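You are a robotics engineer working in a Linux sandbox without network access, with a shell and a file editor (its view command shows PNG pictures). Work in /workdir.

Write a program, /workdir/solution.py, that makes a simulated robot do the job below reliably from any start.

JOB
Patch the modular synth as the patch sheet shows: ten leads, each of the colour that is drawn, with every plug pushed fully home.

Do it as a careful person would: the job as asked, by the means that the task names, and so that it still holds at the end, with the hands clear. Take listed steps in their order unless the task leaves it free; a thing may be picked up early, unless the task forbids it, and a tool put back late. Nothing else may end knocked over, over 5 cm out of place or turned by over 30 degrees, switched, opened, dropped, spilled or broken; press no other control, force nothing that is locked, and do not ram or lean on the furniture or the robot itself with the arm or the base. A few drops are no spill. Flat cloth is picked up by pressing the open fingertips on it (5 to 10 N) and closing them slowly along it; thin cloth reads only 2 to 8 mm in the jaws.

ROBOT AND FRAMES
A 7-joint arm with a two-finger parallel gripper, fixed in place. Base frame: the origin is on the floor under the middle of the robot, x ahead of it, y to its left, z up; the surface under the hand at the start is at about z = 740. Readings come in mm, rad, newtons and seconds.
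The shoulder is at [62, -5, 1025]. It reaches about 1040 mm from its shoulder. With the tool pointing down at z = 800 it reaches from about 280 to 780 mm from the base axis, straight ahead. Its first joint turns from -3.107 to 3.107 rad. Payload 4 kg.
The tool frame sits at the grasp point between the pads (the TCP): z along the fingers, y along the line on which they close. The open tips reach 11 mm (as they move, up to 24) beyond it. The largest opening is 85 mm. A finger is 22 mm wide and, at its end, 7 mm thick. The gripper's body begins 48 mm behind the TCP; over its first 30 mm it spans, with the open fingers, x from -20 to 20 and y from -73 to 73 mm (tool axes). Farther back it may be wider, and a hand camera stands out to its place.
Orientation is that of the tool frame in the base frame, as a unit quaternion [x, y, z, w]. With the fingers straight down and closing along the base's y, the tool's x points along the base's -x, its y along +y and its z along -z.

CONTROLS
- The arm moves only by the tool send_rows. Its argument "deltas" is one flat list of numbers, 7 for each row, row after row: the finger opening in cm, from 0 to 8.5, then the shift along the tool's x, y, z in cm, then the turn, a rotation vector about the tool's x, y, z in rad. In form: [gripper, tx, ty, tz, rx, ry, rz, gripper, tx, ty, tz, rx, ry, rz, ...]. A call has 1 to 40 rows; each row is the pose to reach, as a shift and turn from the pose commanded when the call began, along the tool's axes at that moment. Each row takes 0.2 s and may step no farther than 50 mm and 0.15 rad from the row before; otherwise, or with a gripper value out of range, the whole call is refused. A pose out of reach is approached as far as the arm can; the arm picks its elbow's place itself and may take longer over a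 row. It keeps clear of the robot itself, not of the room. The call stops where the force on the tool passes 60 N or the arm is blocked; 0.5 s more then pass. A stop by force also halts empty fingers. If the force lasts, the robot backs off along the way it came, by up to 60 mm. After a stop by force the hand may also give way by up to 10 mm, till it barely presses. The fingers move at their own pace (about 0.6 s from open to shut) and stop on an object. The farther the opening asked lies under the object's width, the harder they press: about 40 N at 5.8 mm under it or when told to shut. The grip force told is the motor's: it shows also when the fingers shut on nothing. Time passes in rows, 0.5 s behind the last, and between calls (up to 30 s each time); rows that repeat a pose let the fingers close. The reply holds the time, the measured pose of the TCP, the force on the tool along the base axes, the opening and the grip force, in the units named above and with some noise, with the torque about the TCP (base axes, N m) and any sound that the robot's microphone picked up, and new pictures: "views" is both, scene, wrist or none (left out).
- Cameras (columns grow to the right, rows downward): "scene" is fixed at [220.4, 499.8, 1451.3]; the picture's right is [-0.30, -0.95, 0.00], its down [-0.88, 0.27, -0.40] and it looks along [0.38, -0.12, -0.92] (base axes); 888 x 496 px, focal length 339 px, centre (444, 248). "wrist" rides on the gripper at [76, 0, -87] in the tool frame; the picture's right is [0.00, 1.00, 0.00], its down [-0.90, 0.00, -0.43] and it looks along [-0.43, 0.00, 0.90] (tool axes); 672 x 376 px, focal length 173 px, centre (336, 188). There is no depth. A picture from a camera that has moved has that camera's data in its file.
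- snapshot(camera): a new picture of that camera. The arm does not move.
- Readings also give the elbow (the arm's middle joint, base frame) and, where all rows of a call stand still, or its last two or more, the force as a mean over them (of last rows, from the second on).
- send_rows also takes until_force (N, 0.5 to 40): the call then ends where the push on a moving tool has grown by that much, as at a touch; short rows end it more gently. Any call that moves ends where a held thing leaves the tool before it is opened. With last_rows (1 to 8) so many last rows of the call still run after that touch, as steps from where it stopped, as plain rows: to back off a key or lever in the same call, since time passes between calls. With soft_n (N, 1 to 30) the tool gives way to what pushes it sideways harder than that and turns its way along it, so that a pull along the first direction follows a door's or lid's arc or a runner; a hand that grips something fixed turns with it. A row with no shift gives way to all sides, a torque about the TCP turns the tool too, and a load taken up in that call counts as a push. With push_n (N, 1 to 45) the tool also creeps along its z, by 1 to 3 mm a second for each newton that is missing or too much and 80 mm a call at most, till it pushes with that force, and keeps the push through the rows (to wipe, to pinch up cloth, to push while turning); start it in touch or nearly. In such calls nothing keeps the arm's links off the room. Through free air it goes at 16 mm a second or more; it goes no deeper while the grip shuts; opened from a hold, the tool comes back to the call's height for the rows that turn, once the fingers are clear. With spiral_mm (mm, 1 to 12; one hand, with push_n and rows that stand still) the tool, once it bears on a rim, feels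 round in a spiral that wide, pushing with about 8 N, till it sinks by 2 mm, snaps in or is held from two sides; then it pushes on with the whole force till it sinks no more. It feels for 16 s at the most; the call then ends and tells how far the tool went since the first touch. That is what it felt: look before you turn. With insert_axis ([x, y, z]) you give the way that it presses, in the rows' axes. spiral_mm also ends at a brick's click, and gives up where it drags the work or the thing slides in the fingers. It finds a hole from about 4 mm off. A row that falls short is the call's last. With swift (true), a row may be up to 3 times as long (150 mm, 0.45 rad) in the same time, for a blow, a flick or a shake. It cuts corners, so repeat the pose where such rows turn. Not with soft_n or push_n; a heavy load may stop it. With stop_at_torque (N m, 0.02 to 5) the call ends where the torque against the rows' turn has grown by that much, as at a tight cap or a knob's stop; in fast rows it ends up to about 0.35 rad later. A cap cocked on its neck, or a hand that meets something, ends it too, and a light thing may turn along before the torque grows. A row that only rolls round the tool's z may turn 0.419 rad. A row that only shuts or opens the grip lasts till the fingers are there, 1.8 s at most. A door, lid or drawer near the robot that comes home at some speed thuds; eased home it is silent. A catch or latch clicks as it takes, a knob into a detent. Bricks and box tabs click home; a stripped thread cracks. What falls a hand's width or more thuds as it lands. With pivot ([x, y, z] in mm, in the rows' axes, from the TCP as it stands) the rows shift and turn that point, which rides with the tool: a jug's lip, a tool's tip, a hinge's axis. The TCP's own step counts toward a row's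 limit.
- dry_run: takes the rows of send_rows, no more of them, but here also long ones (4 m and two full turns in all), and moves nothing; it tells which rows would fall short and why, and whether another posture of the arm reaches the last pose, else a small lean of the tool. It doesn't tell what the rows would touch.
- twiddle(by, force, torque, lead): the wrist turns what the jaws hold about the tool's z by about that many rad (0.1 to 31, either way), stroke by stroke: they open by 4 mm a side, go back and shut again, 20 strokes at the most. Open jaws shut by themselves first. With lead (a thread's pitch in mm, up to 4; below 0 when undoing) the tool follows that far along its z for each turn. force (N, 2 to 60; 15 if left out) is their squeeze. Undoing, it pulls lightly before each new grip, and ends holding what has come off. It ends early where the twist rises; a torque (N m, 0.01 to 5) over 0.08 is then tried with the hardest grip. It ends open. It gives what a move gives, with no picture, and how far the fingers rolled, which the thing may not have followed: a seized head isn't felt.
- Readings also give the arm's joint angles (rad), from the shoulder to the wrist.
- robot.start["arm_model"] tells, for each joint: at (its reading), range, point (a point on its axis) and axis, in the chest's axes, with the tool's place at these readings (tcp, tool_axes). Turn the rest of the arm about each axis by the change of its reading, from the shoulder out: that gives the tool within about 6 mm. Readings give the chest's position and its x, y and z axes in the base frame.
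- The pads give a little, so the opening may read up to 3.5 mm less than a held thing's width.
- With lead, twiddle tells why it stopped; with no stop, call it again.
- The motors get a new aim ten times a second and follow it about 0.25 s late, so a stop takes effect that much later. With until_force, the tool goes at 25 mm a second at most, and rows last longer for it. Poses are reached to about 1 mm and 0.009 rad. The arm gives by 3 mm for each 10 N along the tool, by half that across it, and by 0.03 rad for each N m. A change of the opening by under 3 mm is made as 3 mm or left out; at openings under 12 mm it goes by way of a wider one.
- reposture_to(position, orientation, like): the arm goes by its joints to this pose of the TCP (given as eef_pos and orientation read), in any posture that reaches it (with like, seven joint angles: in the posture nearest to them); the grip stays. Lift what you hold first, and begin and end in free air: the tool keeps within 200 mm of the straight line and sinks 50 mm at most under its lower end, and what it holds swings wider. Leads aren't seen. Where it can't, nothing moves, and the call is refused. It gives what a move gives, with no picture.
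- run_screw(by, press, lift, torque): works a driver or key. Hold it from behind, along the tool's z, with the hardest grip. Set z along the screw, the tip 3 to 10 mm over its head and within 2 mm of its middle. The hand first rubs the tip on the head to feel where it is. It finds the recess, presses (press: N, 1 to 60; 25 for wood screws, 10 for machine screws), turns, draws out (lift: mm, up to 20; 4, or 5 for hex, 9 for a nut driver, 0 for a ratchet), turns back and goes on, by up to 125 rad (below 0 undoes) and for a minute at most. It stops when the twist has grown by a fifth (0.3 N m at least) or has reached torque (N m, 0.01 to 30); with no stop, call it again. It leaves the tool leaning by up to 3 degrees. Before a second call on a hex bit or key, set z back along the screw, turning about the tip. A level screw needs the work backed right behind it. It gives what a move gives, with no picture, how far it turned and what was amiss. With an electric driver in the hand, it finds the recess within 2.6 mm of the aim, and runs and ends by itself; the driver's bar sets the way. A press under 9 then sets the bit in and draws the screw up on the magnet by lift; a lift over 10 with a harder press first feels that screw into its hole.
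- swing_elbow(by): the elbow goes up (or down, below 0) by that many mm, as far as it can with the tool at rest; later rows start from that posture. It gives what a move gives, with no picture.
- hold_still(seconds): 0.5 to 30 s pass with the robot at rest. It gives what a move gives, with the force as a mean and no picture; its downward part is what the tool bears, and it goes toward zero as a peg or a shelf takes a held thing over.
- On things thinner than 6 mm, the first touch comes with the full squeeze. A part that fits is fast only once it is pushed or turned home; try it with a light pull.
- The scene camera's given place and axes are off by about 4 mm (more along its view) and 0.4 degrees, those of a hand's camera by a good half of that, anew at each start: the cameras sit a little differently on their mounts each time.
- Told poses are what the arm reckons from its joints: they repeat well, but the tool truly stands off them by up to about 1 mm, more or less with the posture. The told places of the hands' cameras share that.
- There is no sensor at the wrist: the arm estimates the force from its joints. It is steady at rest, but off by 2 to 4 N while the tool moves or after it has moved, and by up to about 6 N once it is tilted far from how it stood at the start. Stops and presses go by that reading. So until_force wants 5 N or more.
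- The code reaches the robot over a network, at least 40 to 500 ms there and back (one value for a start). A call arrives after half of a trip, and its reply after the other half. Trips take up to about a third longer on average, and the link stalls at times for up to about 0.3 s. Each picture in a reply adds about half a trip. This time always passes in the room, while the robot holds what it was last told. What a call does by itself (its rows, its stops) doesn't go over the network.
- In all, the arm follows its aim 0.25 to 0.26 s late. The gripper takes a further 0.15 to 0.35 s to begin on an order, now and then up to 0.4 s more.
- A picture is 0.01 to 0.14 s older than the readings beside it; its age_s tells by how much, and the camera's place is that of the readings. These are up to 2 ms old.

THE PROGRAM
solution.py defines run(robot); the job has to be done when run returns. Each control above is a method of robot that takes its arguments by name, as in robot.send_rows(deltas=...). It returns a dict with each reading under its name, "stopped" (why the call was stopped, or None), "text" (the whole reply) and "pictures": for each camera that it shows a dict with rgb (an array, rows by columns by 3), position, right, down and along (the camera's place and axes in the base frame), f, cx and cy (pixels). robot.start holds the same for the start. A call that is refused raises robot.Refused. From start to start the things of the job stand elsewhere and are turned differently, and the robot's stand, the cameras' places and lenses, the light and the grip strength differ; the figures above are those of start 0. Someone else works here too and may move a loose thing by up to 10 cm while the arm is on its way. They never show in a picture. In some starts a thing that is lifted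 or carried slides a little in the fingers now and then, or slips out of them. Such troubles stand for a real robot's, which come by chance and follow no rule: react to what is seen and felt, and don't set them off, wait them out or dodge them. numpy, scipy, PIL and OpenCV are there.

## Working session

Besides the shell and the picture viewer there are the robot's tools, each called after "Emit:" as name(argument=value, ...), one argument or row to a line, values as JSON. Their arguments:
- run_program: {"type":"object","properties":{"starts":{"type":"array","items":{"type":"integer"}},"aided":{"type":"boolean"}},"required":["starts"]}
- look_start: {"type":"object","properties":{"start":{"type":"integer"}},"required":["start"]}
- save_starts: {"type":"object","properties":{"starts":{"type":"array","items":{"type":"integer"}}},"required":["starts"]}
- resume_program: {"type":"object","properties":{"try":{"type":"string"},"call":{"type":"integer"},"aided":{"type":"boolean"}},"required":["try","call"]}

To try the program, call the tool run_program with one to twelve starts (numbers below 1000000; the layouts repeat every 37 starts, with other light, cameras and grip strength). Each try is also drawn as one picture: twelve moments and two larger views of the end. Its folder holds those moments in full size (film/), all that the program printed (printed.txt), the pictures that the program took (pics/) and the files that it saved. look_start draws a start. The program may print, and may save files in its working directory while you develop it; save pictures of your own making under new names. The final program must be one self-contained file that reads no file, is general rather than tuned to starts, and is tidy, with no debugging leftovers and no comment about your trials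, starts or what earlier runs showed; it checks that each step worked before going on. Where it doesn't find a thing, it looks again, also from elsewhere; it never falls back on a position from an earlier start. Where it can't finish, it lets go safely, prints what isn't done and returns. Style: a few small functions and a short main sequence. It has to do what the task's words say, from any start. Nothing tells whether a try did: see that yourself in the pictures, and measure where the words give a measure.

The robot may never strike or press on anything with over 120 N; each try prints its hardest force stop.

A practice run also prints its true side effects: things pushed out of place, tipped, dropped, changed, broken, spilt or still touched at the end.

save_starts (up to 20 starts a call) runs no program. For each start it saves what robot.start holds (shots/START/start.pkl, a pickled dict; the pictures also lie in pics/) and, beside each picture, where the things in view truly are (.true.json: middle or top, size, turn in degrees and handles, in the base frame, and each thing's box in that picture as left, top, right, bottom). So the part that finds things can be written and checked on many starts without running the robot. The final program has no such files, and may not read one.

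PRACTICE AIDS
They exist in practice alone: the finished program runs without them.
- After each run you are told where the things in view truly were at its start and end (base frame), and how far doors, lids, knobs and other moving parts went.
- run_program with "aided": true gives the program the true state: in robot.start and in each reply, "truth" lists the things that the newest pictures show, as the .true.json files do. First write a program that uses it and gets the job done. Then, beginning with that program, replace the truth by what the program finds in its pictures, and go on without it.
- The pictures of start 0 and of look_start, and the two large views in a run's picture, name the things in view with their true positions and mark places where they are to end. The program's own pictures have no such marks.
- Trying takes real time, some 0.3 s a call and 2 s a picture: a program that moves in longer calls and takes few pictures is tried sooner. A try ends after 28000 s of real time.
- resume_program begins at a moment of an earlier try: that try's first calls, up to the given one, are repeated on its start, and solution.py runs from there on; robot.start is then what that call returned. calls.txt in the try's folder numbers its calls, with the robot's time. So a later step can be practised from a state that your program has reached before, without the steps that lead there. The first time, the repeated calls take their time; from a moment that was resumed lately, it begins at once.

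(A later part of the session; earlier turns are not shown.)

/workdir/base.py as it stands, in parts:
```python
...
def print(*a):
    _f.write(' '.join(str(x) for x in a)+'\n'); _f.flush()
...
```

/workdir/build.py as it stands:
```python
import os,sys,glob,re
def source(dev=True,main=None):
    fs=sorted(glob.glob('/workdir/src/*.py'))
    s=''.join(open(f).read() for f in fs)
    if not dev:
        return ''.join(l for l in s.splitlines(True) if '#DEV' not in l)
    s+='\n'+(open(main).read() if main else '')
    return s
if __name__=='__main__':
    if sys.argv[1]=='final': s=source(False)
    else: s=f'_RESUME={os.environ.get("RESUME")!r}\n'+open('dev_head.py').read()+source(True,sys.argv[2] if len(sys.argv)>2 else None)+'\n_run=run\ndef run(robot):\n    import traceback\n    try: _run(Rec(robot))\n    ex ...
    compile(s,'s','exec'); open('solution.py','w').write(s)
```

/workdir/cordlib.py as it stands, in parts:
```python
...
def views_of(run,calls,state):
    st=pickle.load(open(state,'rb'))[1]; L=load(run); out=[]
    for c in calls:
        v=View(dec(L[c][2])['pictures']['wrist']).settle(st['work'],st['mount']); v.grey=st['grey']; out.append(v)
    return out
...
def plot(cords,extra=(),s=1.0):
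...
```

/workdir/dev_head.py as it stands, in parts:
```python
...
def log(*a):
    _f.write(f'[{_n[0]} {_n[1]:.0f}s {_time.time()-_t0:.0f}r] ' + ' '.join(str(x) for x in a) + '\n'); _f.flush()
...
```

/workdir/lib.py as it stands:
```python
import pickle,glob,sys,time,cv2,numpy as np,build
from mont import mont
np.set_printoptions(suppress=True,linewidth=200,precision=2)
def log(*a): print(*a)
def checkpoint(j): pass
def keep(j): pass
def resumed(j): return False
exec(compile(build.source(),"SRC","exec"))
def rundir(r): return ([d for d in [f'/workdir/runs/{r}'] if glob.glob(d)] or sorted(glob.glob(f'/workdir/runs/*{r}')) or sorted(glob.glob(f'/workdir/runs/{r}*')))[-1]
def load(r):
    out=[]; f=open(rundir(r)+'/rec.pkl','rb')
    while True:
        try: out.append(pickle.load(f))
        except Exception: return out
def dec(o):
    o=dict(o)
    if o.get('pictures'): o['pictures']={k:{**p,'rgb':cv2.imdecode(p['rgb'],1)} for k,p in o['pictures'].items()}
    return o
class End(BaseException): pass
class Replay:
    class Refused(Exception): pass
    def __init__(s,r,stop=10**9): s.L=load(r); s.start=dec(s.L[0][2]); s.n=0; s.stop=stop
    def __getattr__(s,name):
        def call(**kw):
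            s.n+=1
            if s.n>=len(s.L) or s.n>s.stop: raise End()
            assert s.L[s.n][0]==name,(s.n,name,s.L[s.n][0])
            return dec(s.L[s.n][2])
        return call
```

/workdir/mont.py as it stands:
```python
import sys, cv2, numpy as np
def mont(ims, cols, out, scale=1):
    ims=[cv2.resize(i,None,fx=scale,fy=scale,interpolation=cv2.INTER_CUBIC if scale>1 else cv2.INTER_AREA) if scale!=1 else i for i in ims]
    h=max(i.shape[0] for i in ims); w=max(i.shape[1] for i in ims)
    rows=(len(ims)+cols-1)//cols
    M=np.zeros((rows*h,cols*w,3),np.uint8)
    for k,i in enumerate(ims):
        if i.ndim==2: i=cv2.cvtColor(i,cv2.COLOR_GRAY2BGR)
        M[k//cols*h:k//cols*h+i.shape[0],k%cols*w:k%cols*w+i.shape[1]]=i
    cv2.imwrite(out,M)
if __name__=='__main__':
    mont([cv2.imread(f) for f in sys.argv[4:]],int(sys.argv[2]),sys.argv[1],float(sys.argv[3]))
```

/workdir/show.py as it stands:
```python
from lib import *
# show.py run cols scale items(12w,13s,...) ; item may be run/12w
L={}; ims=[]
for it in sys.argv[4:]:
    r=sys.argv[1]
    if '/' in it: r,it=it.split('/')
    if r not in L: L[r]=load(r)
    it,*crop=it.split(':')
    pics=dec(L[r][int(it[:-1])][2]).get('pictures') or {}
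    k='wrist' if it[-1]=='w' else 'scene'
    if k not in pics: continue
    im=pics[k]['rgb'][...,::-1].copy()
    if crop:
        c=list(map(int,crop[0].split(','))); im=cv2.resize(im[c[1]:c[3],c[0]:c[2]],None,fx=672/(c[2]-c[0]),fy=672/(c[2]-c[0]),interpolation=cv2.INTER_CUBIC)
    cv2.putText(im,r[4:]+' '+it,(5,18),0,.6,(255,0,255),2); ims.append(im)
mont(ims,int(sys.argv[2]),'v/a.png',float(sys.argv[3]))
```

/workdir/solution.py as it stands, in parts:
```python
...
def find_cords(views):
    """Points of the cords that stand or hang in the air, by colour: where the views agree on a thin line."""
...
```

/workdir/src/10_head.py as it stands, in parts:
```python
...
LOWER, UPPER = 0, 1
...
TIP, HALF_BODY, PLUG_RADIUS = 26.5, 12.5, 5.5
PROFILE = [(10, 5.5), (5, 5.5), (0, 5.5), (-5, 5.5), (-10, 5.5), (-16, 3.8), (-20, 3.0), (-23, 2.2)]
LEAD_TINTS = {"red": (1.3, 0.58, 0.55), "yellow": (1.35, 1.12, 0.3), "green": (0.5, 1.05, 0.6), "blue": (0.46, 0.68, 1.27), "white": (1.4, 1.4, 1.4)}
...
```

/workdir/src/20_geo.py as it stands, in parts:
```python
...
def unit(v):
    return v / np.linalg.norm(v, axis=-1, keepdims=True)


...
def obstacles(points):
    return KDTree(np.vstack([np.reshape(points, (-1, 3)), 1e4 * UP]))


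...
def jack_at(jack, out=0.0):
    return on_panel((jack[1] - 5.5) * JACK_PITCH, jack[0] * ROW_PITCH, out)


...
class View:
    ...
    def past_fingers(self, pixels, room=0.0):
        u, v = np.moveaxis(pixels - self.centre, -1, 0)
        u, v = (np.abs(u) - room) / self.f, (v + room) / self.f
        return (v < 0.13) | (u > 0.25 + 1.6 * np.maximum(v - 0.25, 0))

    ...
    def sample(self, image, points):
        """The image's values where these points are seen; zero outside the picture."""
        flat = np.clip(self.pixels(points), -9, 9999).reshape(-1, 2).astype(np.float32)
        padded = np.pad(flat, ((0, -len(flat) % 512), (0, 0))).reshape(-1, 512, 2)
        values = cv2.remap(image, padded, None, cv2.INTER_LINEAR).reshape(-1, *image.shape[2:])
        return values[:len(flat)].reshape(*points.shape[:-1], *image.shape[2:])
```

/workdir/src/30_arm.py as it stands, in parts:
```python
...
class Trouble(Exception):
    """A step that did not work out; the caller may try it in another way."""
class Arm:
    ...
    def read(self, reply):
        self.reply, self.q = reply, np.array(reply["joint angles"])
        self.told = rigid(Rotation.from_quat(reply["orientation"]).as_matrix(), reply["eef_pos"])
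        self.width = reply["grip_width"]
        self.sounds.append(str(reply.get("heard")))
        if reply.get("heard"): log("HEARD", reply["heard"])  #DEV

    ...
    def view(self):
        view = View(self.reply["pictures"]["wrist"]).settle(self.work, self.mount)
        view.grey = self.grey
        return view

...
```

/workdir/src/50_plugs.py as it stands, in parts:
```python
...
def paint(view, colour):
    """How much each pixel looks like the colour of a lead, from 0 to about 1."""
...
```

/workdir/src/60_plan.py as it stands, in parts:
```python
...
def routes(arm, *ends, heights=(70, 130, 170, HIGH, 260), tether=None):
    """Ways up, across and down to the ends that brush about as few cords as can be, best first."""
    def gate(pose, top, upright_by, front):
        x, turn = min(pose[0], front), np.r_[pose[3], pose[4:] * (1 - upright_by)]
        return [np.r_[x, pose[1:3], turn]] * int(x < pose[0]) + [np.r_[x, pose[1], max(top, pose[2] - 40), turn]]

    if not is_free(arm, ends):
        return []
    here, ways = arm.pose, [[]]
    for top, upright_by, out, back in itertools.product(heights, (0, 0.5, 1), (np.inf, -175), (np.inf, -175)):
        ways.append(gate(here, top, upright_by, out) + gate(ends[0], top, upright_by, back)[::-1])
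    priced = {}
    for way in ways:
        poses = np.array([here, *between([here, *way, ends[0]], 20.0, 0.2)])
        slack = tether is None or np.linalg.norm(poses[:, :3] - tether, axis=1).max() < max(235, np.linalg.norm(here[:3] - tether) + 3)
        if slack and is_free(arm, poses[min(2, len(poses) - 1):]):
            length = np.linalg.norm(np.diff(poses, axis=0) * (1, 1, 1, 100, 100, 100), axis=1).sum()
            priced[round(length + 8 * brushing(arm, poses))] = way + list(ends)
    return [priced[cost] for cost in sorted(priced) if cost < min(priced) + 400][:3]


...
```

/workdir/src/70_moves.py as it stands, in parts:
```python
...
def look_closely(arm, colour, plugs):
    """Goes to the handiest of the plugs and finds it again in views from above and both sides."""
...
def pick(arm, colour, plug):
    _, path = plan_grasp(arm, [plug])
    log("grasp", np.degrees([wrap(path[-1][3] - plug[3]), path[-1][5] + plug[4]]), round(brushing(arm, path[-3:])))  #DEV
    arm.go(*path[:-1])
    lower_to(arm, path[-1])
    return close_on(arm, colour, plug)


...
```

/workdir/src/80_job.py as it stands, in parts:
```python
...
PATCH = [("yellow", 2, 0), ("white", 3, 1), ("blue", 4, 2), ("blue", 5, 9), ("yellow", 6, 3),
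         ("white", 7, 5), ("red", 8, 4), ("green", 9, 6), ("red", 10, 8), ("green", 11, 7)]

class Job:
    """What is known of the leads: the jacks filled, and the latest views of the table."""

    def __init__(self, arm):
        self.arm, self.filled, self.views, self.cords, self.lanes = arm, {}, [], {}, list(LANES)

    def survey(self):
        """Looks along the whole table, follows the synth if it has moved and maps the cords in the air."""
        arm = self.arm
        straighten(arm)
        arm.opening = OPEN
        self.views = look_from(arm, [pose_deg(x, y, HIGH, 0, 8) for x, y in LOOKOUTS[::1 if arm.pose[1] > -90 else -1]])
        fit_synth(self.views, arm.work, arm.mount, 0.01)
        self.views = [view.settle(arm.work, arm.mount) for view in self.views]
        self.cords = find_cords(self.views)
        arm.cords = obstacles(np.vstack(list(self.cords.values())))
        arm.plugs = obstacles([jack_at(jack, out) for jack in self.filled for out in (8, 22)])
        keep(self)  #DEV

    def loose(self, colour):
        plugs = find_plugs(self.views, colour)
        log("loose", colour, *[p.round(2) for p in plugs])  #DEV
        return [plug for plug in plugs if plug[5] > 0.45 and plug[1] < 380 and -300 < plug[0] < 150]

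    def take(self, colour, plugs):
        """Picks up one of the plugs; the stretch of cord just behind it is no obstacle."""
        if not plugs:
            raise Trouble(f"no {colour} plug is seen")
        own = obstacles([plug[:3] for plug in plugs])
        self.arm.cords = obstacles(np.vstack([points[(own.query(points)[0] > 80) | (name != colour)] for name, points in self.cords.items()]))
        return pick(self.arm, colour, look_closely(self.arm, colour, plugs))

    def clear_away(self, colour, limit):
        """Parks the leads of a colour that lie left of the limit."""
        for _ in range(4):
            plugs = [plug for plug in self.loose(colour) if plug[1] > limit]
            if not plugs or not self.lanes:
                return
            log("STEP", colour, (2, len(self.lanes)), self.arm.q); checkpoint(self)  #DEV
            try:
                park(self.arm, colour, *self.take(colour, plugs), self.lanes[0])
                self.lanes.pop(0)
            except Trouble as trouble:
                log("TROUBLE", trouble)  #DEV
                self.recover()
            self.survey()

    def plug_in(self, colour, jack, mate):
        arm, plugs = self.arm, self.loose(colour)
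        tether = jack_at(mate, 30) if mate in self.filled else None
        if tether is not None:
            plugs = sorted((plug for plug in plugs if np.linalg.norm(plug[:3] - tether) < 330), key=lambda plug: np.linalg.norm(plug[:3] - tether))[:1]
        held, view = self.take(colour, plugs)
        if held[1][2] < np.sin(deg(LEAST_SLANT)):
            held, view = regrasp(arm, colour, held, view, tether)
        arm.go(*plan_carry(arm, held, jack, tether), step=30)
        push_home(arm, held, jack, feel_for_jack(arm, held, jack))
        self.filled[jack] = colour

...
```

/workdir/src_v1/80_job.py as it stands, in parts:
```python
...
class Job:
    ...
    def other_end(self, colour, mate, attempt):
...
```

View /workdir/v/b.png

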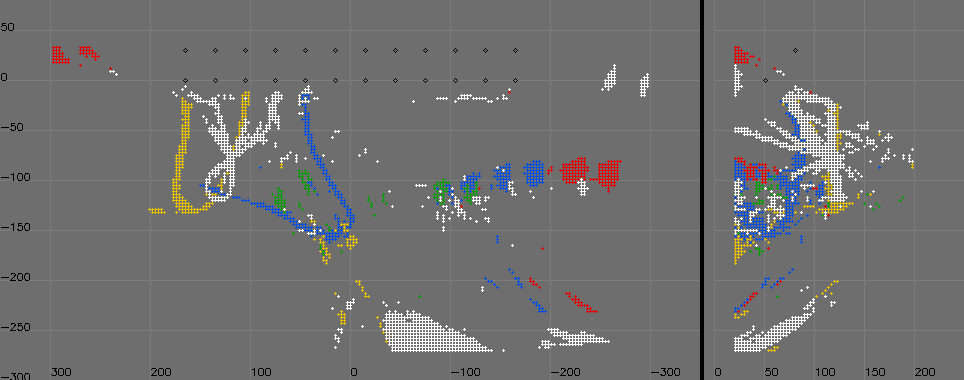

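```bash
cd /workdir && cat > src/55_cords.py <<'E'


def trace_cord(views, colour, jack, length):
    """Points along the cord that leaves a filled jack: the smooth line that the views best agree on."""
    lines = [cv2.GaussianBlur(cv2.morphologyEx(paint(view, colour), cv2.MORPH_TOPHAT, np.ones((19, 19))), (0, 0), 1.0) for view in views]
    masks = [view.past_fingers(np.dstack(np.indices(line.shape)[::-1])).astype(np.float32) for view, line in zip(views, lines)]
    rng = np.random.default_rng(0)
    paths, scores = jack_at(jack, (24, 30))[None], np.zeros(1)
    for _ in range(length // 6):
        parents = rng.integers(len(paths), size=3000)
        before = unit(paths[parents, -1] - paths[parents, -2])
        after = unit(before + 0.22 * rng.normal(size=before.shape))
        points = paths[parents, -1] + 6 * after
        weights = np.array([view.sample(mask, points) / np.linalg.norm(points - view.place[:3, 3], axis=1) for view, mask in zip(views, masks)])
        seen = np.sqrt([np.minimum(view.sample(line, points), 0.7) for view, line in zip(views, lines)])
        agreement = ((weights * seen).sum(0) / (weights.sum(0) + 0.002)) ** 2
        gains = scores[parents] + agreement - 0.5 * (1 - (before * after).sum(1)) - (points[:, 2] < 0)
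        order = np.argsort(-gains)
        distinct = np.unique(np.round(points[order] / 1.5) @ (1, 1e3, 1e6), return_index=True)[1]
        best = order[np.sort(distinct)[:200]]
        paths, scores = np.concatenate([paths[parents[best]], points[best, None]], 1), gains[best]
    return paths[0]
E
cat > t10.py <<'E'
from cordlib import *
vs=views_of('014_start1',[4,5,6,7],'runs/013_start1/state_95.pkl')
t=time.time(); C={}
for c,j,l in (('yellow',(0,2),150),('yellow',(1,0),150),('white',(0,3),150),('white',(1,1),150),('blue',(0,4),290)):
    C[c]=np.vstack([C.get(c,np.zeros((0,3))),trace_cord(vs,c,j,l)])
print(time.time()-t, C['blue'][-10:])
cv2.imwrite('v/b.png',plot(C,s=1.0))
E
python3 t10.py
```

```text
0.5038735866546631 [[-131.26   75.07   28.4 ]
 [-129.08   80.26   26.33]
 [-127.13   85.53   24.22]
 [-125.06   90.49   21.56]
 [-123.35   95.72   19.16]
 [-121.91  101.07   16.87]
 [-120.27  106.69   15.55]
 [-119.14  112.4    14.09]
 [-117.48  118.05   12.92]
 [-115.65  123.65   11.79]]
```

View /workdir/v/b.png

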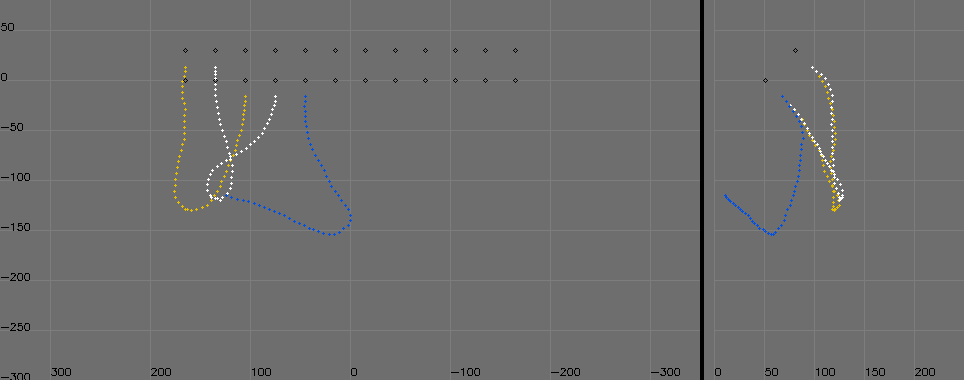

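```bash
cd /workdir && python3 - <<'E'
def sub(f,a,b,cnt=1):
    s=open(f).read(); assert a in s,(f,a); open(f,'w').write(s.replace(a,b,cnt))
open('sub.py','w').write('''def sub(f,a,b,cnt=1):
    import glob
    f=glob.glob(f'/workdir/src/{f}*')[0]
    s=open(f).read(); assert a in s,(f,a); open(f,'w').write(s.replace(a,b,cnt))
def cut(f,a,b,new):
    import glob
    f=glob.glob(f'/workdir/src/{f}*')[0]
    s=open(f).read(); i=s.index(a); j=s.index(b,i) if b else len(s); open(f,'w').write(s[:i]+new+s[j:])
''')
from sub import *
sub('55','''def trace_cord''','''def strands(view, colour):
    """The thin lines of a colour in the view, and where the fingers do not hide them."""
    if (colour, "thin") not in view.paints:
        thin = cv2.GaussianBlur(cv2.morphologyEx(paint(view, colour), cv2.MORPH_TOPHAT, np.ones((19, 19))), (0, 0), 1.0)
        free = view.past_fingers(np.dstack(np.indices(thin.shape)[::-1]))
        view.paints[colour, "thin"] = np.dstack([np.sqrt(np.clip(thin, 0, 0.7)), free]).astype(np.float32)
    return view.paints[colour, "thin"]


def trace_cord''')
cut('55','    lines = [cv2','    rng =','')
cut('55','        weights = np','        gains','''        seen, free = np.moveaxis([view.sample(strands(view, colour), points) for view in views], -1, 0)
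        weights = free / [np.linalg.norm(points - view.place[:3, 3], axis=1) for view in views]
        agreement = ((weights * seen).sum(0) / (weights.sum(0) + 0.002)) ** 2
''')
sub('10','PROFILE =','LEAD_LENGTH = 306\nPROFILE =')
sub('60','max(235,','max(250,')
sub('80','''class Job:''','''MATES = {jack: mate for _, lower, upper in PATCH for jack, mate in itertools.permutations([(LOWER, lower), (UPPER, upper)])}


class Job:''')
sub('80','''        self.cords = find_cords(self.views)
        arm.cords = obstacles(np.vstack(list(self.cords.values())))
''','''        self.cords = {jack: trace_cord(self.views, colour, jack, LEAD_LENGTH // 2 if MATES[jack] in self.filled else LEAD_LENGTH)
                      for jack, colour in self.filled.items()}
        arm.cords = obstacles([point for cord in self.cords.values() for point in cord])
''')
cut('80','    def take(','    def clear_away','''    def other_end(self, colour, mate):
        """The loose plug at the end of the cord from a filled jack; the last stretch of that cord is no obstacle."""
        self.arm.cords = obstacles([point for jack, cord in self.cords.items() for point in (cord[:-14] if jack == mate else cord)])
        end = self.cords[mate][-1]
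        plugs = [plug for plug in self.loose(colour) if np.linalg.norm(plug[:3] - jack_at(mate, 30)) < LEAD_LENGTH + 15]
        log("end", end)  #DEV
        return sorted(plugs, key=lambda plug: np.linalg.norm(plug[:3] - end))[:1]

    def take(self, colour, plugs):
        if not plugs:
            raise Trouble(f"no {colour} plug is seen")
        return pick(self.arm, colour, look_closely(self.arm, colour, plugs))

''')
cut('80','    def plug_in(','        if held[1][2]','''    def plug_in(self, colour, jack, mate):
        arm, tether = self.arm, jack_at(mate, 30) if mate in self.filled else None
        held, view = self.take(colour, self.loose(colour) if tether is None else self.other_end(colour, mate))
''')
E
python3 build.py dev
```

```text
(no output)
```

Emit:
run_program(
  starts=[0,1,3],
)

```text
start 0: the program ran to its end; ended at 353 s after 252 calls; force stops 0; side effects: none; picture: runs/015_start0/film.png
truly, at the start (base frame, mm): yellow patch lead middle [345.0, 366.0, 743.0]; yellow patch plug middle [397.0, 445.0, 745.0], turned 136.0 degrees; yellow patch plug middle [421.0, 421.0, 745.0], turned 136.0 degrees; blue patch lead middle [519.0, 236.0, 743.0]; blue patch plug middle [579.0, 309.0, 745.0], turned 130.0 degrees; blue patch plug middle [600.0, 283.0, 745.0], turned 130.0 degrees; yellow patch lead middle [144.0, 522.0, 743.0]; yellow patch plug middle [217.0, 581.0, 745.0], turned 118.0 degrees; yellow patch plug middle [233.0, 551.0, 745.0], turned 118.0 degrees; red patch lead middle [468.0, 787.0, 743.0]; red patch plug middle [377.0, 775.0, 745.0], turned 108.0 degrees; red patch plug middle [384.0, 742.0, 745.0], turned 109.0 degrees; green patch lead middle [421.0, 221.0, 743.0]; green patch plug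 middle [465.0, 304.0, 745.0], turned 142.0 degrees; green patch plug middle [491.0, 283.0, 745.0], turned 142.0 degrees; green patch lead middle [315.0, 443.0, 743.0]
truly, at the end (base frame, mm): yellow patch lead middle [345.0, 366.0, 743.0]; yellow patch plug middle [397.0, 445.0, 745.0], turned 136.0 degrees; yellow patch plug middle [421.0, 421.0, 745.0], turned 136.0 degrees; blue patch lead middle [529.0, 226.0, 743.0]; blue patch plug middle [574.0, 308.0, 746.0], turned 140.0 degrees; blue patch plug middle [595.0, 291.0, 746.0], turned 144.0 degrees; yellow patch lead middle [376.0, 461.0, 779.0]; yellow patch plug middle [428.0, 566.0, 798.0], turned 138.0 degrees; yellow patch plug middle [439.0, 340.0, 749.0], turned 35.0 degrees; red patch lead middle [468.0, 787.0, 743.0]; red patch plug middle [377.0, 775.0, 745.0], turned 108.0 degrees; red patch plug middle [384.0, 742.0, 745.0], turned 109.0 degrees; green patch lead middle [428.0, 217.0, 743.0]; green patch plug middle [484.0, 291.0, 746.0], turned 135.0 degrees; green patch plug middle [495.0, 280.0, 746.0], turned 145.0 degrees; green patch lead middle [829.0, 84.0, 744.0]

start 1: the program ran to its end; ended at 518 s after 331 calls; force stops 0; side effects: none; picture: runs/015_start1/film.png
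truly, at the start (base frame, mm): yellow patch lead middle [308.0, 83.0, 744.0]; yellow patch plug middle [394.0, 117.0, 746.0], turned 101.0 degrees; yellow patch plug middle [404.0, 89.0, 745.0], turned 100.0 degrees; blue patch lead middle [356.0, -104.0, 743.0]; blue patch plug middle [447.0, -81.0, 745.0], turned 94.0 degrees; blue patch plug middle [449.0, -114.0, 745.0], turned 94.0 degrees; yellow patch lead middle [453.0, 379.0, 743.0]; yellow patch plug middle [541.0, 414.0, 745.0], turned 101.0 degrees; yellow patch plug middle [548.0, 381.0, 745.0], turned 102.0 degrees; red patch lead middle [711.0, 381.0, 743.0]; red patch plug middle [617.0, 380.0, 745.0], turned 101.0 degrees; red patch plug middle [623.0, 347.0, 745.0], turned 101.0 degrees; green patch lead middle [346.0, -20.0, 743.0]; green patch plug middle [440.0, -12.0, 745.0], turned 84.0 degrees; green patch plug middle [437.0, -46.0, 745.0], turned 84.0 degrees; green patch lead middle [369.0, 113.0, 743.0]
truly, at the end (base frame, mm): yellow patch lead middle [316.0, 82.0, 743.0]; yellow patch plug middle [407.0, 102.0, 746.0], turned 90.0 degrees; yellow patch plug middle [407.0, 86.0, 746.0], turned 107.0 degrees; blue patch lead middle [364.0, -143.0, 743.0]; blue patch plug middle [439.0, -84.0, 746.0], turned 119.0 degrees; blue patch plug middle [451.0, -115.0, 746.0], turned 119.0 degrees; yellow patch lead middle [449.0, -363.0, 745.0]; yellow patch plug middle [592.0, -389.0, 746.0], turned 68.0 degrees; red patch lead middle [481.0, -297.0, 743.0]; red patch plug middle [341.0, -268.0, 745.0], turned 78.0 degrees; red patch plug middle [570.0, -408.0, 745.0], turned -147.0 degrees; green patch lead middle [461.0, -376.0, 743.0]; green patch plug middle [590.0, -444.0, 746.0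], turned 60.0 degrees; green patch plug middle [316.0, -392.0, 746.0], turned -82.0 degrees; green patch lead middle [449.0, -441.0, 743.0]; green patch plug middle [584.0, -490.0, 746.0], turned 63.0 degrees

start 3: the program ran to its end; ended at 396 s after 232 calls; force stops 0; side effects: none; picture: runs/015_start3/film.png
truly, at the start (base frame, mm): yellow patch lead middle [254.0, 293.0, 743.0]; yellow patch plug middle [317.0, 363.0, 745.0], turned 127.0 degrees; yellow patch plug middle [338.0, 336.0, 745.0], turned 127.0 degrees; blue patch lead middle [437.0, 141.0, 743.0]; blue patch plug middle [481.0, 223.0, 745.0], turned 142.0 degrees; blue patch plug middle [508.0, 202.0, 745.0], turned 142.0 degrees; yellow patch lead middle [76.0, 475.0, 743.0]; yellow patch plug middle [161.0, 516.0, 745.0], turned 105.0 degrees; yellow patch plug middle [170.0, 483.0, 745.0], turned 105.0 degrees; red patch lead middle [328.0, 687.0, 743.0]; red patch plug middle [266.0, 617.0, 745.0], turned 149.0 degrees; red patch plug middle [295.0, 599.0, 745.0], turned 149.0 degrees; green patch lead middle [364.0, 198.0, 744.0]; green patch plug middle [425.0, 265.0, 745.0], turned 125.0 degrees; green patch plug middle [450.0, 244.0, 745.0], turned 128.0 degrees; green patch lead middle [224.0, 335.0, 743.0]
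truly, at the end (base frame, mm): yellow patch lead middle [254.0, 292.0, 743.0]; yellow patch plug middle [317.0, 363.0, 746.0], turned 127.0 degrees; yellow patch plug middle [338.0, 335.0, 746.0], turned 127.0 degrees; blue patch lead middle [441.0, 138.0, 743.0]; blue patch plug middle [481.0, 223.0, 745.0], turned 144.0 degrees; blue patch plug middle [508.0, 203.0, 746.0], turned 144.0 degrees; yellow patch lead middle [694.0, 16.0, 744.0]; yellow patch plug middle [818.0, 90.0, 747.0], turned 114.0 degrees; yellow patch plug middle [644.0, -121.0, 746.0], turned -15.0 degrees; red patch lead middle [293.0, 541.0, 743.0]; red patch plug middle [200.0, 535.0, 746.0], turned 91.0 degrees; red patch plug middle [207.0, 516.0, 745.0], turned 96.0 degrees; green patch lead middle [722.0, -4.0, 743.0]; green patch plug middle [848.0, 61.0, 746.0], turned 112.0 degrees; green patch lead middle [752.0, -33.0, 743.0]; green patch plug middle [880.0, 27.0, 746.0], turned 108.0 degrees
CRASH
```

```bash
cd /workdir; python3 rep.py 015 -v; grep -h -E "unw|fit" runs/015_start1/dbg.txt | cut -c1-150 | head -24
```

```text
015_start0 352s 278r 
  25:gP5 g0,48,0
  56:rP4 !56:no way to take the plug!
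  69:rP4 !69:no way to take the plug!
  82:rP4 !82:no way to take the plug!
  95:rP4 !95:no way to take the plug!
  108:yP4 g10,48,0
  138:bP3 g0,48,0
  169:yL2 g0,48,0. p(-0.1,-0.8,15)
  200:yU0 !200:no yellow plug is seen!
  213:yU0 !213:no yellow plug is seen!
  226:yU0 !226:no yellow plug is seen!
  239:yU0 !239:no yellow plug is seen!
015_start1 517s 386r 
  25:gP5 g0,25,0
  56:gP4 g0,12,0
  87:rP3 g0,-12,0 !101:the move fell short (None)!
  114:wP3 !114:no way to take the plug!
  127:wP3 !127:no way to take the plug!
  140:wP3 !140:no way to take the plug!
  153:wP3 !153:no way to take the plug!
  166:yP3 g10,48,0 !181:something is under the fingers!
  198:bP3 g0,48,0 !210:something is under the fingers!
  227:yL2 g0,48,0 !236:something is under the fingers!
  253:yL2 g0,48,0 !262:something is under the fingers!
  279:yL2 g0,48,0 !288:something is under the fingers!
  305:yL2 g0,48,0 !314:something is under the fingers!
015_start3 396s 280r 
  25:gP5 g0,36,0
  54:gP4 g-20,36,0
  85:rP3 g0,0,0 RG !96:something is under the fingers!
  110:rP3 g-10,36,0 !120:something is under the fingers!
  134:rP3 g-10,36,0 !141:something is under the fingers!
  155:rP3 g-10,36,0 !162:something is under the fingers!
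  176:yP3 g20,48,0
  205:bP2 g0,48,0 !211:the move fell short (stopped in row 5:!
  227:bP2 !229:the move fell short (stopped in row 22! CRASH <run_path>.Trouble: the move fell short (stopped in row 3: the arm was blocked; the commanded pose i
[13 18s 15r] fit [ 0.51  1.48  0.47  0.   -2.06 -1.52  1.83  0.    0.   -0.  ] 128 0.13
[25 33s 26r] fit [0.41 0.25 0.   0.  ] 104 0.15
[43 70s 58r] unwind [ 1.54 -0.55  1.11  2.16 -1.96 -0.82  2.04]
[44 77s 61r] unwound [-0.04 -0.09  0.07  2.14 -0.    0.36  0.02]
[56 92s 71r] fit [0.36 0.1  0.   0.  ] 105 0.14
[74 125s 95r] unwind [ 1.81  0.26  2.23  2.16 -0.79  0.54  0.84]
[75 132s 98r] unwound [-0.04 -0.09  0.06  2.14  0.    0.37  0.01]
[87 146s 108r] fit [ 0.32 -0.06  0.    0.  ] 104 0.14
[114 194s 153r] fit [0.3 0.1 0.  0. ] 105 0.19
[127 209s 165r] fit [0.33 0.14 0.   0.  ] 105 0.21
[140 223s 176r] fit [0.29 0.16 0.   0.  ] 105 0.17
[153 238s 187r] fit [0.33 0.15 0.   0.17] 105 0.22
[166 254s 200r] fit [0.3  0.17 0.   0.  ] 105 0.2
[185 286s 233r] unwind [ 1.9  -0.95  0.94  2.15  1.41  1.42 -1.27]
[186 292s 235r] unwound [-0.09 -0.09  0.04  2.12 -0.07  0.39  0.09]
[198 307s 245r] fit [ 0.35  0.01  0.   -0.  ] 105 0.14
[214 336s 269r] unwind [ 1.89 -0.93  0.96  2.16  1.41  1.38 -1.29]
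[215 342s 272r] unwound [ 0.04 -0.1   0.14  2.14  0.02  0.36 -0.01]
[227 356s 281r] fit [0.29 0.04 0.   0.  ] 105 0.18
[240 378s 298r] unwind [-1.24 -0.15 -0.95  2.12 -0.58  0.43  0.6 ]
[241 382s 299r] unwound [-0.12 -0.1   0.    2.15 -0.07  0.36  0.1 ]
[253 397s 309r] fit [ 0.34  0.16  0.   -0.  ] 104 0.2
[266 418s 323r] unwind [-1.94  0.19 -1.95  2.11  0.53  0.41 -0.46]
[267 424s 325r] unwound [-0.1  -0.09  0.02  2.13 -0.03  0.38  0.04]
```

```bash
cd /workdir && f(){ awk -v a=$2 -v b=$3 '{n=substr($1,2)+0; if(n>=a&&n<=b)print}' runs/$1/dbg.txt | cut -c1-${4:-230}; }; declare -f f > fn.sh; f 015_start0 56 56; f 015_start0 200 200; echo; f 015_start1 87 101 330; f 015_start1 114 114;  f 015_start1 166 181; f 015_start1 227 236; echo; f 015_start3 85 96; f 015_start3 205 232 400 | head -12
```

```text
[56 88s 66r] fit [ 0.07  0.08  0.   -0.17] 103 0.12
[56 88s 66r] loose green [  80.17 -559.58    7.76   -0.52    0.26    0.58] [-175.09 -583.93    6.11   -2.41    0.13    0.54] [-167.02 -109.92    6.34    0.14   -0.05    0.42] [-162.29 -143.59    6.16    0.15   -0.05    0.41]
[56 88s 67r] loose red [102.72 288.38  11.18   2.83  -0.37   0.7 ] [ 86.3  260.12   9.58   2.78  -0.35   0.66] [-141.8  -299.92    6.82    0.06   -0.05    0.54] [-143.7  -266.      6.76    0.06   -0.05    0.53]
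[56 88s 67r] STEP red (2, 4) [ 0.11  1.   -0.26  0.56  0.15  1.48  0.53]
[56 88s 67r] TROUBLE no way to take the plug
[200 296s 239r] fit [ 0.14 -0.07  0.   -0.17] 99 0.13
[200 296s 240r] STEP yellow (1, 0) [ 0.14  0.98 -0.11  0.59  0.02  1.44  0.57]
[200 296s 240r] loose yellow [-115.43    4.8     6.44    0.03   -0.02    0.43] [-116.39   38.79    6.5     0.03   -0.03    0.42]
[200 296s 240r] end [-155.59  -55.88   12.76]
[200 296s 240r] TROUBLE no yellow plug is seen

[87 146s 108r] fit [ 0.32 -0.06  0.    0.  ] 104 0.14
[87 146s 108r] loose green [  79.3  -559.88    5.69   -0.42    0.1     0.66] [  81.29 -513.53    5.13   -0.46    0.05    0.64] [-185.43 -583.95    6.42   -2.52    0.09    0.63] [-192.46 -487.91    6.91   -2.72    0.15    0.61]
[87 146s 109r] loose red [ 33.72 308.12   7.06  -2.72  -0.18   0.7 ] [ -88.01 -280.45    6.8     0.37   -0.03    0.68] [ -95.6  -247.13    6.85    0.35   -0.03    0.66] [ 43.93 276.19   6.81  -2.83  -0.07   0.64]
[87 146s 109r] STEP red (2, 3) [ 0.73  0.56  0.03  1.39  0.1   1.09 -0.85]
[90 154s 113r] close [ 43.93 276.19   6.81  -2.83  -0.07   0.64] 1 [ 42.24 275.91   8.41  -2.84  -0.24   0.79]
[91 154s 113r] grasp [  0. -12.] 0
[93 157s 115r] lowered None [ 2.08 -1.27  0.31] [-0.78 -1.38  0.3 ]
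[95 160s 118r] held [1.   0.65 0.  ] 0.36 10.8
[99 176s 140r] lowered stopped in row 8: the force on the tool changed by as much as was asked; the commanded pose now lies on the row's line, as far along as the tool got [ 2.67 -1.    3.16] [-0.4  -1.04  0.9 ]
[101 179s 143r] : [396.9, -246.9, 1077.1]
[101 179s 143r] TROUBLE the move fell short (None)
[114 194s 153r] fit [0.3 0.1 0.  0. ] 105 0.19
[114 194s 154r] loose red [  79.39 -469.29    6.22   -0.62    0.04    0.73] [ -86.93 -280.8     6.76    0.48   -0.04    0.68] [-181.02 -361.88    6.77    2.97   -0.01    0.67] [ -98.43 -248.74    6.82    0.48   -0.04    0.66]
[114 194s 154r] loose white [-90.68 -31.16   9.28   0.02   0.     0.79] [-89.98 -65.44   9.37   0.1   -0.03   0.79] [   4.47 -275.31    9.21    2.92   -0.05    0.77] [  -2.9  -308.34    9.07    2.93   -0.03    0.75] [136.29 210.45
[114 194s 154r] STEP white (2, 3) [ 0.86  0.56  0.23  1.41 -0.03  1.09 -0.75]
[114 194s 154r] TROUBLE no way to take the plug
[166 254s 200r] fit [0.3  0.17 0.   0.  ] 105 0.2
[166 254s 200r] loose yellow [-50.6  334.17   6.25   0.33   0.03   0.58] [-40.95 301.67   6.29   0.33   0.03   0.58]
[166 254s 200r] STEP yellow (2, 3) [ 0.9   0.57  0.31  1.4  -0.08  1.09 -0.7 ]
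[172 261s 206r] close [-50.6  334.17   6.25   0.33   0.03   0.58] 3 [-50.02 333.99   4.78   0.29  -0.02   0.65]
[173 261s 206r] grasp [10. 48.] 0
[175 265s 207r] lowered None [ 0.66 -0.55  0.36] [0.27 0.33 1.9 ]
[177 268s 211r] held [ 0.35 -0.29  0.04] 0.64 11.2
[181 281s 230r] lowered stopped in row 7: the force on the tool changed by as much as was asked; the commanded pose now lies on the row's line, as far along as the tool got [-0.11 -1.08 10.63] [-0.42 -1.95  2.1 ]
[181 281s 230r] TROUBLE something is under the fingers
[227 356s 281r] fit [0.29 0.04 0.   0.  ] 105 0.18
[227 356s 281r] loose blue [  75.98 -473.45    8.51   -0.66    0.3     0.63] [-193.84 -397.25    6.71   -3.05    0.06    0.57] [ -89.63 -202.33    6.53    0.6    -0.03    0.54] [-105.26 -172.8     6.72    0.61   -0.05    0.52]
[227 356s 281r] STEP yellow (0, 2) [ 0.81  0.56  0.16  1.4   0.01  1.09 -0.78]
[227 356s 282r] loose yellow [  78.2  -460.21    7.76   -0.34    0.15    0.67] [-186.25 -525.27    6.12   -2.5     0.05    0.57]
[233 368s 288r] close [  78.2  -460.21    7.76   -0.34    0.15    0.67] 3 [  78.7  -460.68    7.73   -0.34    0.16    0.71]
[234 368s 288r] grasp [ 0. 48.] 0
[236 373s 294r] lowered stopped in row 5: the force on the tool changed by as much as was asked; the commanded pose now lies on the row's line, as far along as the tool got [-0.85 -0.14  8.36] [-0.89 -2.29  2.  ]
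[236 373s 294r] TROUBLE something is under the fingers

[85 150s 112r] fit [0.24 0.39 0.   0.17] 86 0.15
[85 150s 112r] loose green [  78.86 -560.32    7.06   -0.47    0.14    0.73] [  77.66 -514.38    6.72   -0.4     0.14    0.71] [-182.84 -539.07    5.88   -2.51    0.09    0.7 ] [-180.72 -580.14    5.87   -2.54    0.06    0.68]
[85 150s 113r] loose red [ 22.65 288.6    7.02  -2.82  -0.05   0.82] [ -99.31 -251.18    6.6    -0.     -0.01    0.76] [ -99.33 -285.38    6.46    0.02   -0.01    0.75] [ 32.23 256.02   7.24  -2.83  -0.06   0.71]
[85 150s 113r] STEP red (2, 3) [-0.12  0.74 -0.26  1.1   0.1   1.21  0.64]
[88 158s 117r] close [ 22.65 288.6    7.02  -2.82  -0.05   0.82] 1 [ 22.12 288.74   7.8   -2.85  -0.18   0.84]
[89 158s 117r] grasp [0. 0.] 0
[91 162s 119r] lowered None [-0.89 -0.22 -0.02] [-0.51  0.33  2.  ]
[93 166s 122r] held [-0.01 -0.42 -0.  ] 0.41 10.9
[94 166s 123r] regrasp [-80.   260.     5.5    1.83   0.  ]
[96 171s 130r] lowered stopped in row 5: the force on the tool changed by as much as was asked; the commanded pose now lies on the row's line, as far along as the tool got [-0.19 -0.48 11.13] [ 0.01 -1.49  0.2 ]
[96 171s 130r] TROUBLE something is under the fingers
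[205 341s 250r] fit [0.38 0.28 0.   0.17] 84 0.17
[205 341s 250r] loose yellow [  74.39 -471.96    8.43   -0.34    0.15    0.64] [-190.91 -512.56    5.83   -2.57   -0.01    0.57] [-114.92   64.73    6.62   -0.09   -0.02    0.54] [-117.93   30.86    6.56   -0.1    -0.02    0.54]
[205 341s 251r] loose blue [ -86.83 -149.33    6.54    0.21   -0.02    0.64] [ -80.7  -182.5     6.73    0.21   -0.02    0.61] [-122.98  206.45    7.29   -0.13   -0.05    0.59] [-126.2   172.49    7.34   -0.1    -0.04    0.58]
[205 341s 251r] STEP blue (2, 2) [-0.1   0.73 -0.21  1.11  0.05  1.2   0.67]
[209 353s 257r] close [-122.98  206.45    7.29   -0.13   -0.05    0.59] 2 [-122.23  205.9     6.31   -0.12    0.08    0.73]
[210 353s 258r] grasp [ 0. 48.] 0
[211 356s 259r] : [-253.0, 232.9, 1183.0]
[211 356s 259r] TROUBLE the move fell short (stopped in row 5: the arm was blocked (forearm on something outside); the commanded pose is now the measured one)
[214 361s 261r] unwind [ 2.1   0.68  2.18  2.15 -1.23  1.11  1.22]
[215 368s 264r] unwound [ 0.74 -0.1   0.01  2.12  0.01  0.39 -0.02]
[227 384s 274r] fit [0.28 0.23 0.   0.  ] 87 0.15
[227 384s 274r] loose blue [ -87.02 -149.33    6.71    0.21   -0.03    0.63] [ -80.66 -182.42    6.97    0.21   -0.02    0.62] [-123.13  206.36    7.26   -0.13   -0.05    0.6 ] [-126.23  172.49    7.24   -0.1    -0.03    0.58]
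```

```bash
cd /workdir && cat > pics.py <<'E'
from lib import *
L=load(sys.argv[1]); a,b=int(sys.argv[2]),int(sys.argv[3])
print([i for i,l in enumerate(L) if a<=i<=b and l[2].get('pictures')])
E
python3 pics.py 015_start0 185 200; python3 pics.py 015_start1 200 240; python3 pics.py 015_start3 85 120;python3 pics.py 015_start3 190 232
```

```text
[190, 192, 194, 196, 198, 200]
[200, 202, 207, 217, 219, 221, 223, 225, 227, 229, 231, 233]
[85, 88, 93, 100, 102, 104, 106, 108, 110, 113, 115, 117]
[195, 197, 199, 201, 203, 205, 207, 209, 217, 219, 221, 223, 225, 227, 229]
```

```bash
cd /workdir && python3 show.py 015_start0 2 1 196w 198w 015_start1/219w 015_start1/233w 015_start3/100w 015_start3/110w; python3 - <<'E'
from lib import *
L=load('015_start3')
for i in range(206,len(L)):
    o=L[i][2]
    if 'elbow' in o: print(i,np.array(o['joint angles']),o['elbow'],o['ft_force'],str(o['stopped'])[:70])
L=load('015_start1')
for i in (99,100,101): print(L[i][2]['text'][:420])
E
```

```text
207 [ 2.68  1.28  1.29  2.35 -2.08  0.35  0.64] [-298.8, 188.0, 1139.0] [-1.4, 0.5, 0.5] None
209 [ 2.42  0.95  0.7   2.14 -2.02 -0.4   0.81] [-191.8, 232.8, 1268.0] [-0.8, 0.7, 0.5] None
211 [ 2.53  1.17  1.25  2.32 -2.06  0.4   0.78] [-253.0, 232.9, 1183.0] [0.6, 0.0, -0.4] stopped in row 5: the arm was blocked (forearm on something outside); 
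212 [ 2.55  1.13  1.24  2.32 -2.02  0.35  0.75] [-253.0, 222.0, 1198.0] [-0.3, 1.5, -0.4] None
214 [ 2.1   0.68  2.18  2.15 -1.23  1.11  1.22] [-62.9, 240.0, 1348.1] [-2.0, 0.5, 1.4] None
215 [ 0.74 -0.1   0.01  2.12  0.01  0.39 -0.02] [32.0, -33.2, 1443.1] [-1.6, 1.8, 0.5] None
217 [ 1.09  0.56 -0.4   1.45  0.34  1.07 -0.84] [169.0, 194.0, 1382.2] [-0.6, 0.9, -0.2] None
219 [ 0.82  0.24 -0.44  1.95  0.23  0.86 -0.65] [130.0, 67.1, 1434.1] [0.0, -0.1, -0.5] None
221 [ 0.53  0.31 -0.37  1.84  0.17  0.87 -0.24] [172.2, 58.0, 1426.0] [-0.6, -0.4, 0.0] None
223 [ 0.17  0.17 -0.33  2.02  0.03  0.82  0.23] [131.1, 5.9, 1440.0] [-1.2, 1.0, -0.7] None
225 [ 0.03  0.45 -0.25  1.62  0.05  0.96  0.46] [241.1, -1.2, 1405.2] [-0.4, -0.4, 0.4] None
227 [-0.11  0.73 -0.22  1.11  0.06  1.2   0.67] [337.9, -36.2, 1338.0] [-0.6, -1.2, -0.8] None
229 [ 2.66  1.26  1.32  2.35 -1.98  0.4   0.59] [-293.1, 195.0, 1146.9] [1.3, -1.4, 1.4] stopped in row 22: the arm was blocked; the commanded pose is now the 
230 [ 2.66  1.26  1.32  2.35 -1.99  0.4   0.59] [-293.1, 195.0, 1146.9] [1.0, -1.2, 1.4] None
232 [ 2.63  1.23  1.43  2.4  -1.98  0.49  0.71] [-282.0, 205.0, 1159.0] [0.2, 1.9, 0.5] stopped in row 3: the arm was blocked; the commanded pose is now the m
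clock: 176.0
eef_pos: [596.5, -398.5, 769.9]
orientation: [0.96, -0.261, -0.1, -0.027]
ft_force: [-0.5, -1.0, 0.9]
torque: [0.14, -0.1, -0.09]
grip_width: 10.8
gripper_force: 33.8
joint angles: [-0.588, 1.433, 0.579, 0.175, -0.543, 1.766, 0.155]
elbow: [403.9, -237.1, 1079.1]
joints allow a turn about the tool's z of: [3.142, -2.793]
chest position: [-0.0, -0.1, 1024.9]
chest axes: [[1.0, 0.0, 0.0], [0.0, 1.0, 0.0], 
clock: 177.2
eef_pos: [596.4, -398.5, 769.9]
orientation: [0.96, -0.261, -0.1, -0.027]
ft_force: [-0.7, -1.2, 0.4]
mean force: [-0.67, -1.12, 0.54]
torque: [0.16, -0.09, -0.08]
grip_width: 21.6
gripper_force: 0.2
joint angles: [-0.588, 1.433, 0.581, 0.175, -0.543, 1.766, 0.155]
elbow: [403.9, -237.1, 1079.1]
joints allow a turn about the tool's z of: [3.142, -2.793]
chest position: [-0.0, -0.1, 1024.9]
chest axes: [[
clock: 179.0
eef_pos: [597.2, -399.1, 801.5]
orientation: [0.96, -0.261, -0.097, -0.025]
ft_force: [-0.9, -0.4, -1.2]
torque: [0.06, -0.11, -0.08]
grip_width: 21.6
gripper_force: 0.1
joint angles: [-0.618, 1.438, 0.635, 0.04, -0.607, 1.871, 0.115]
elbow: [396.9, -246.9, 1077.1]
out of reach, approached as far as the arm can: row 2 (row 2: joint 4 at its end (1 is at the shoulder); short by 10.0 mm and 0.0 rad)
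joints
```

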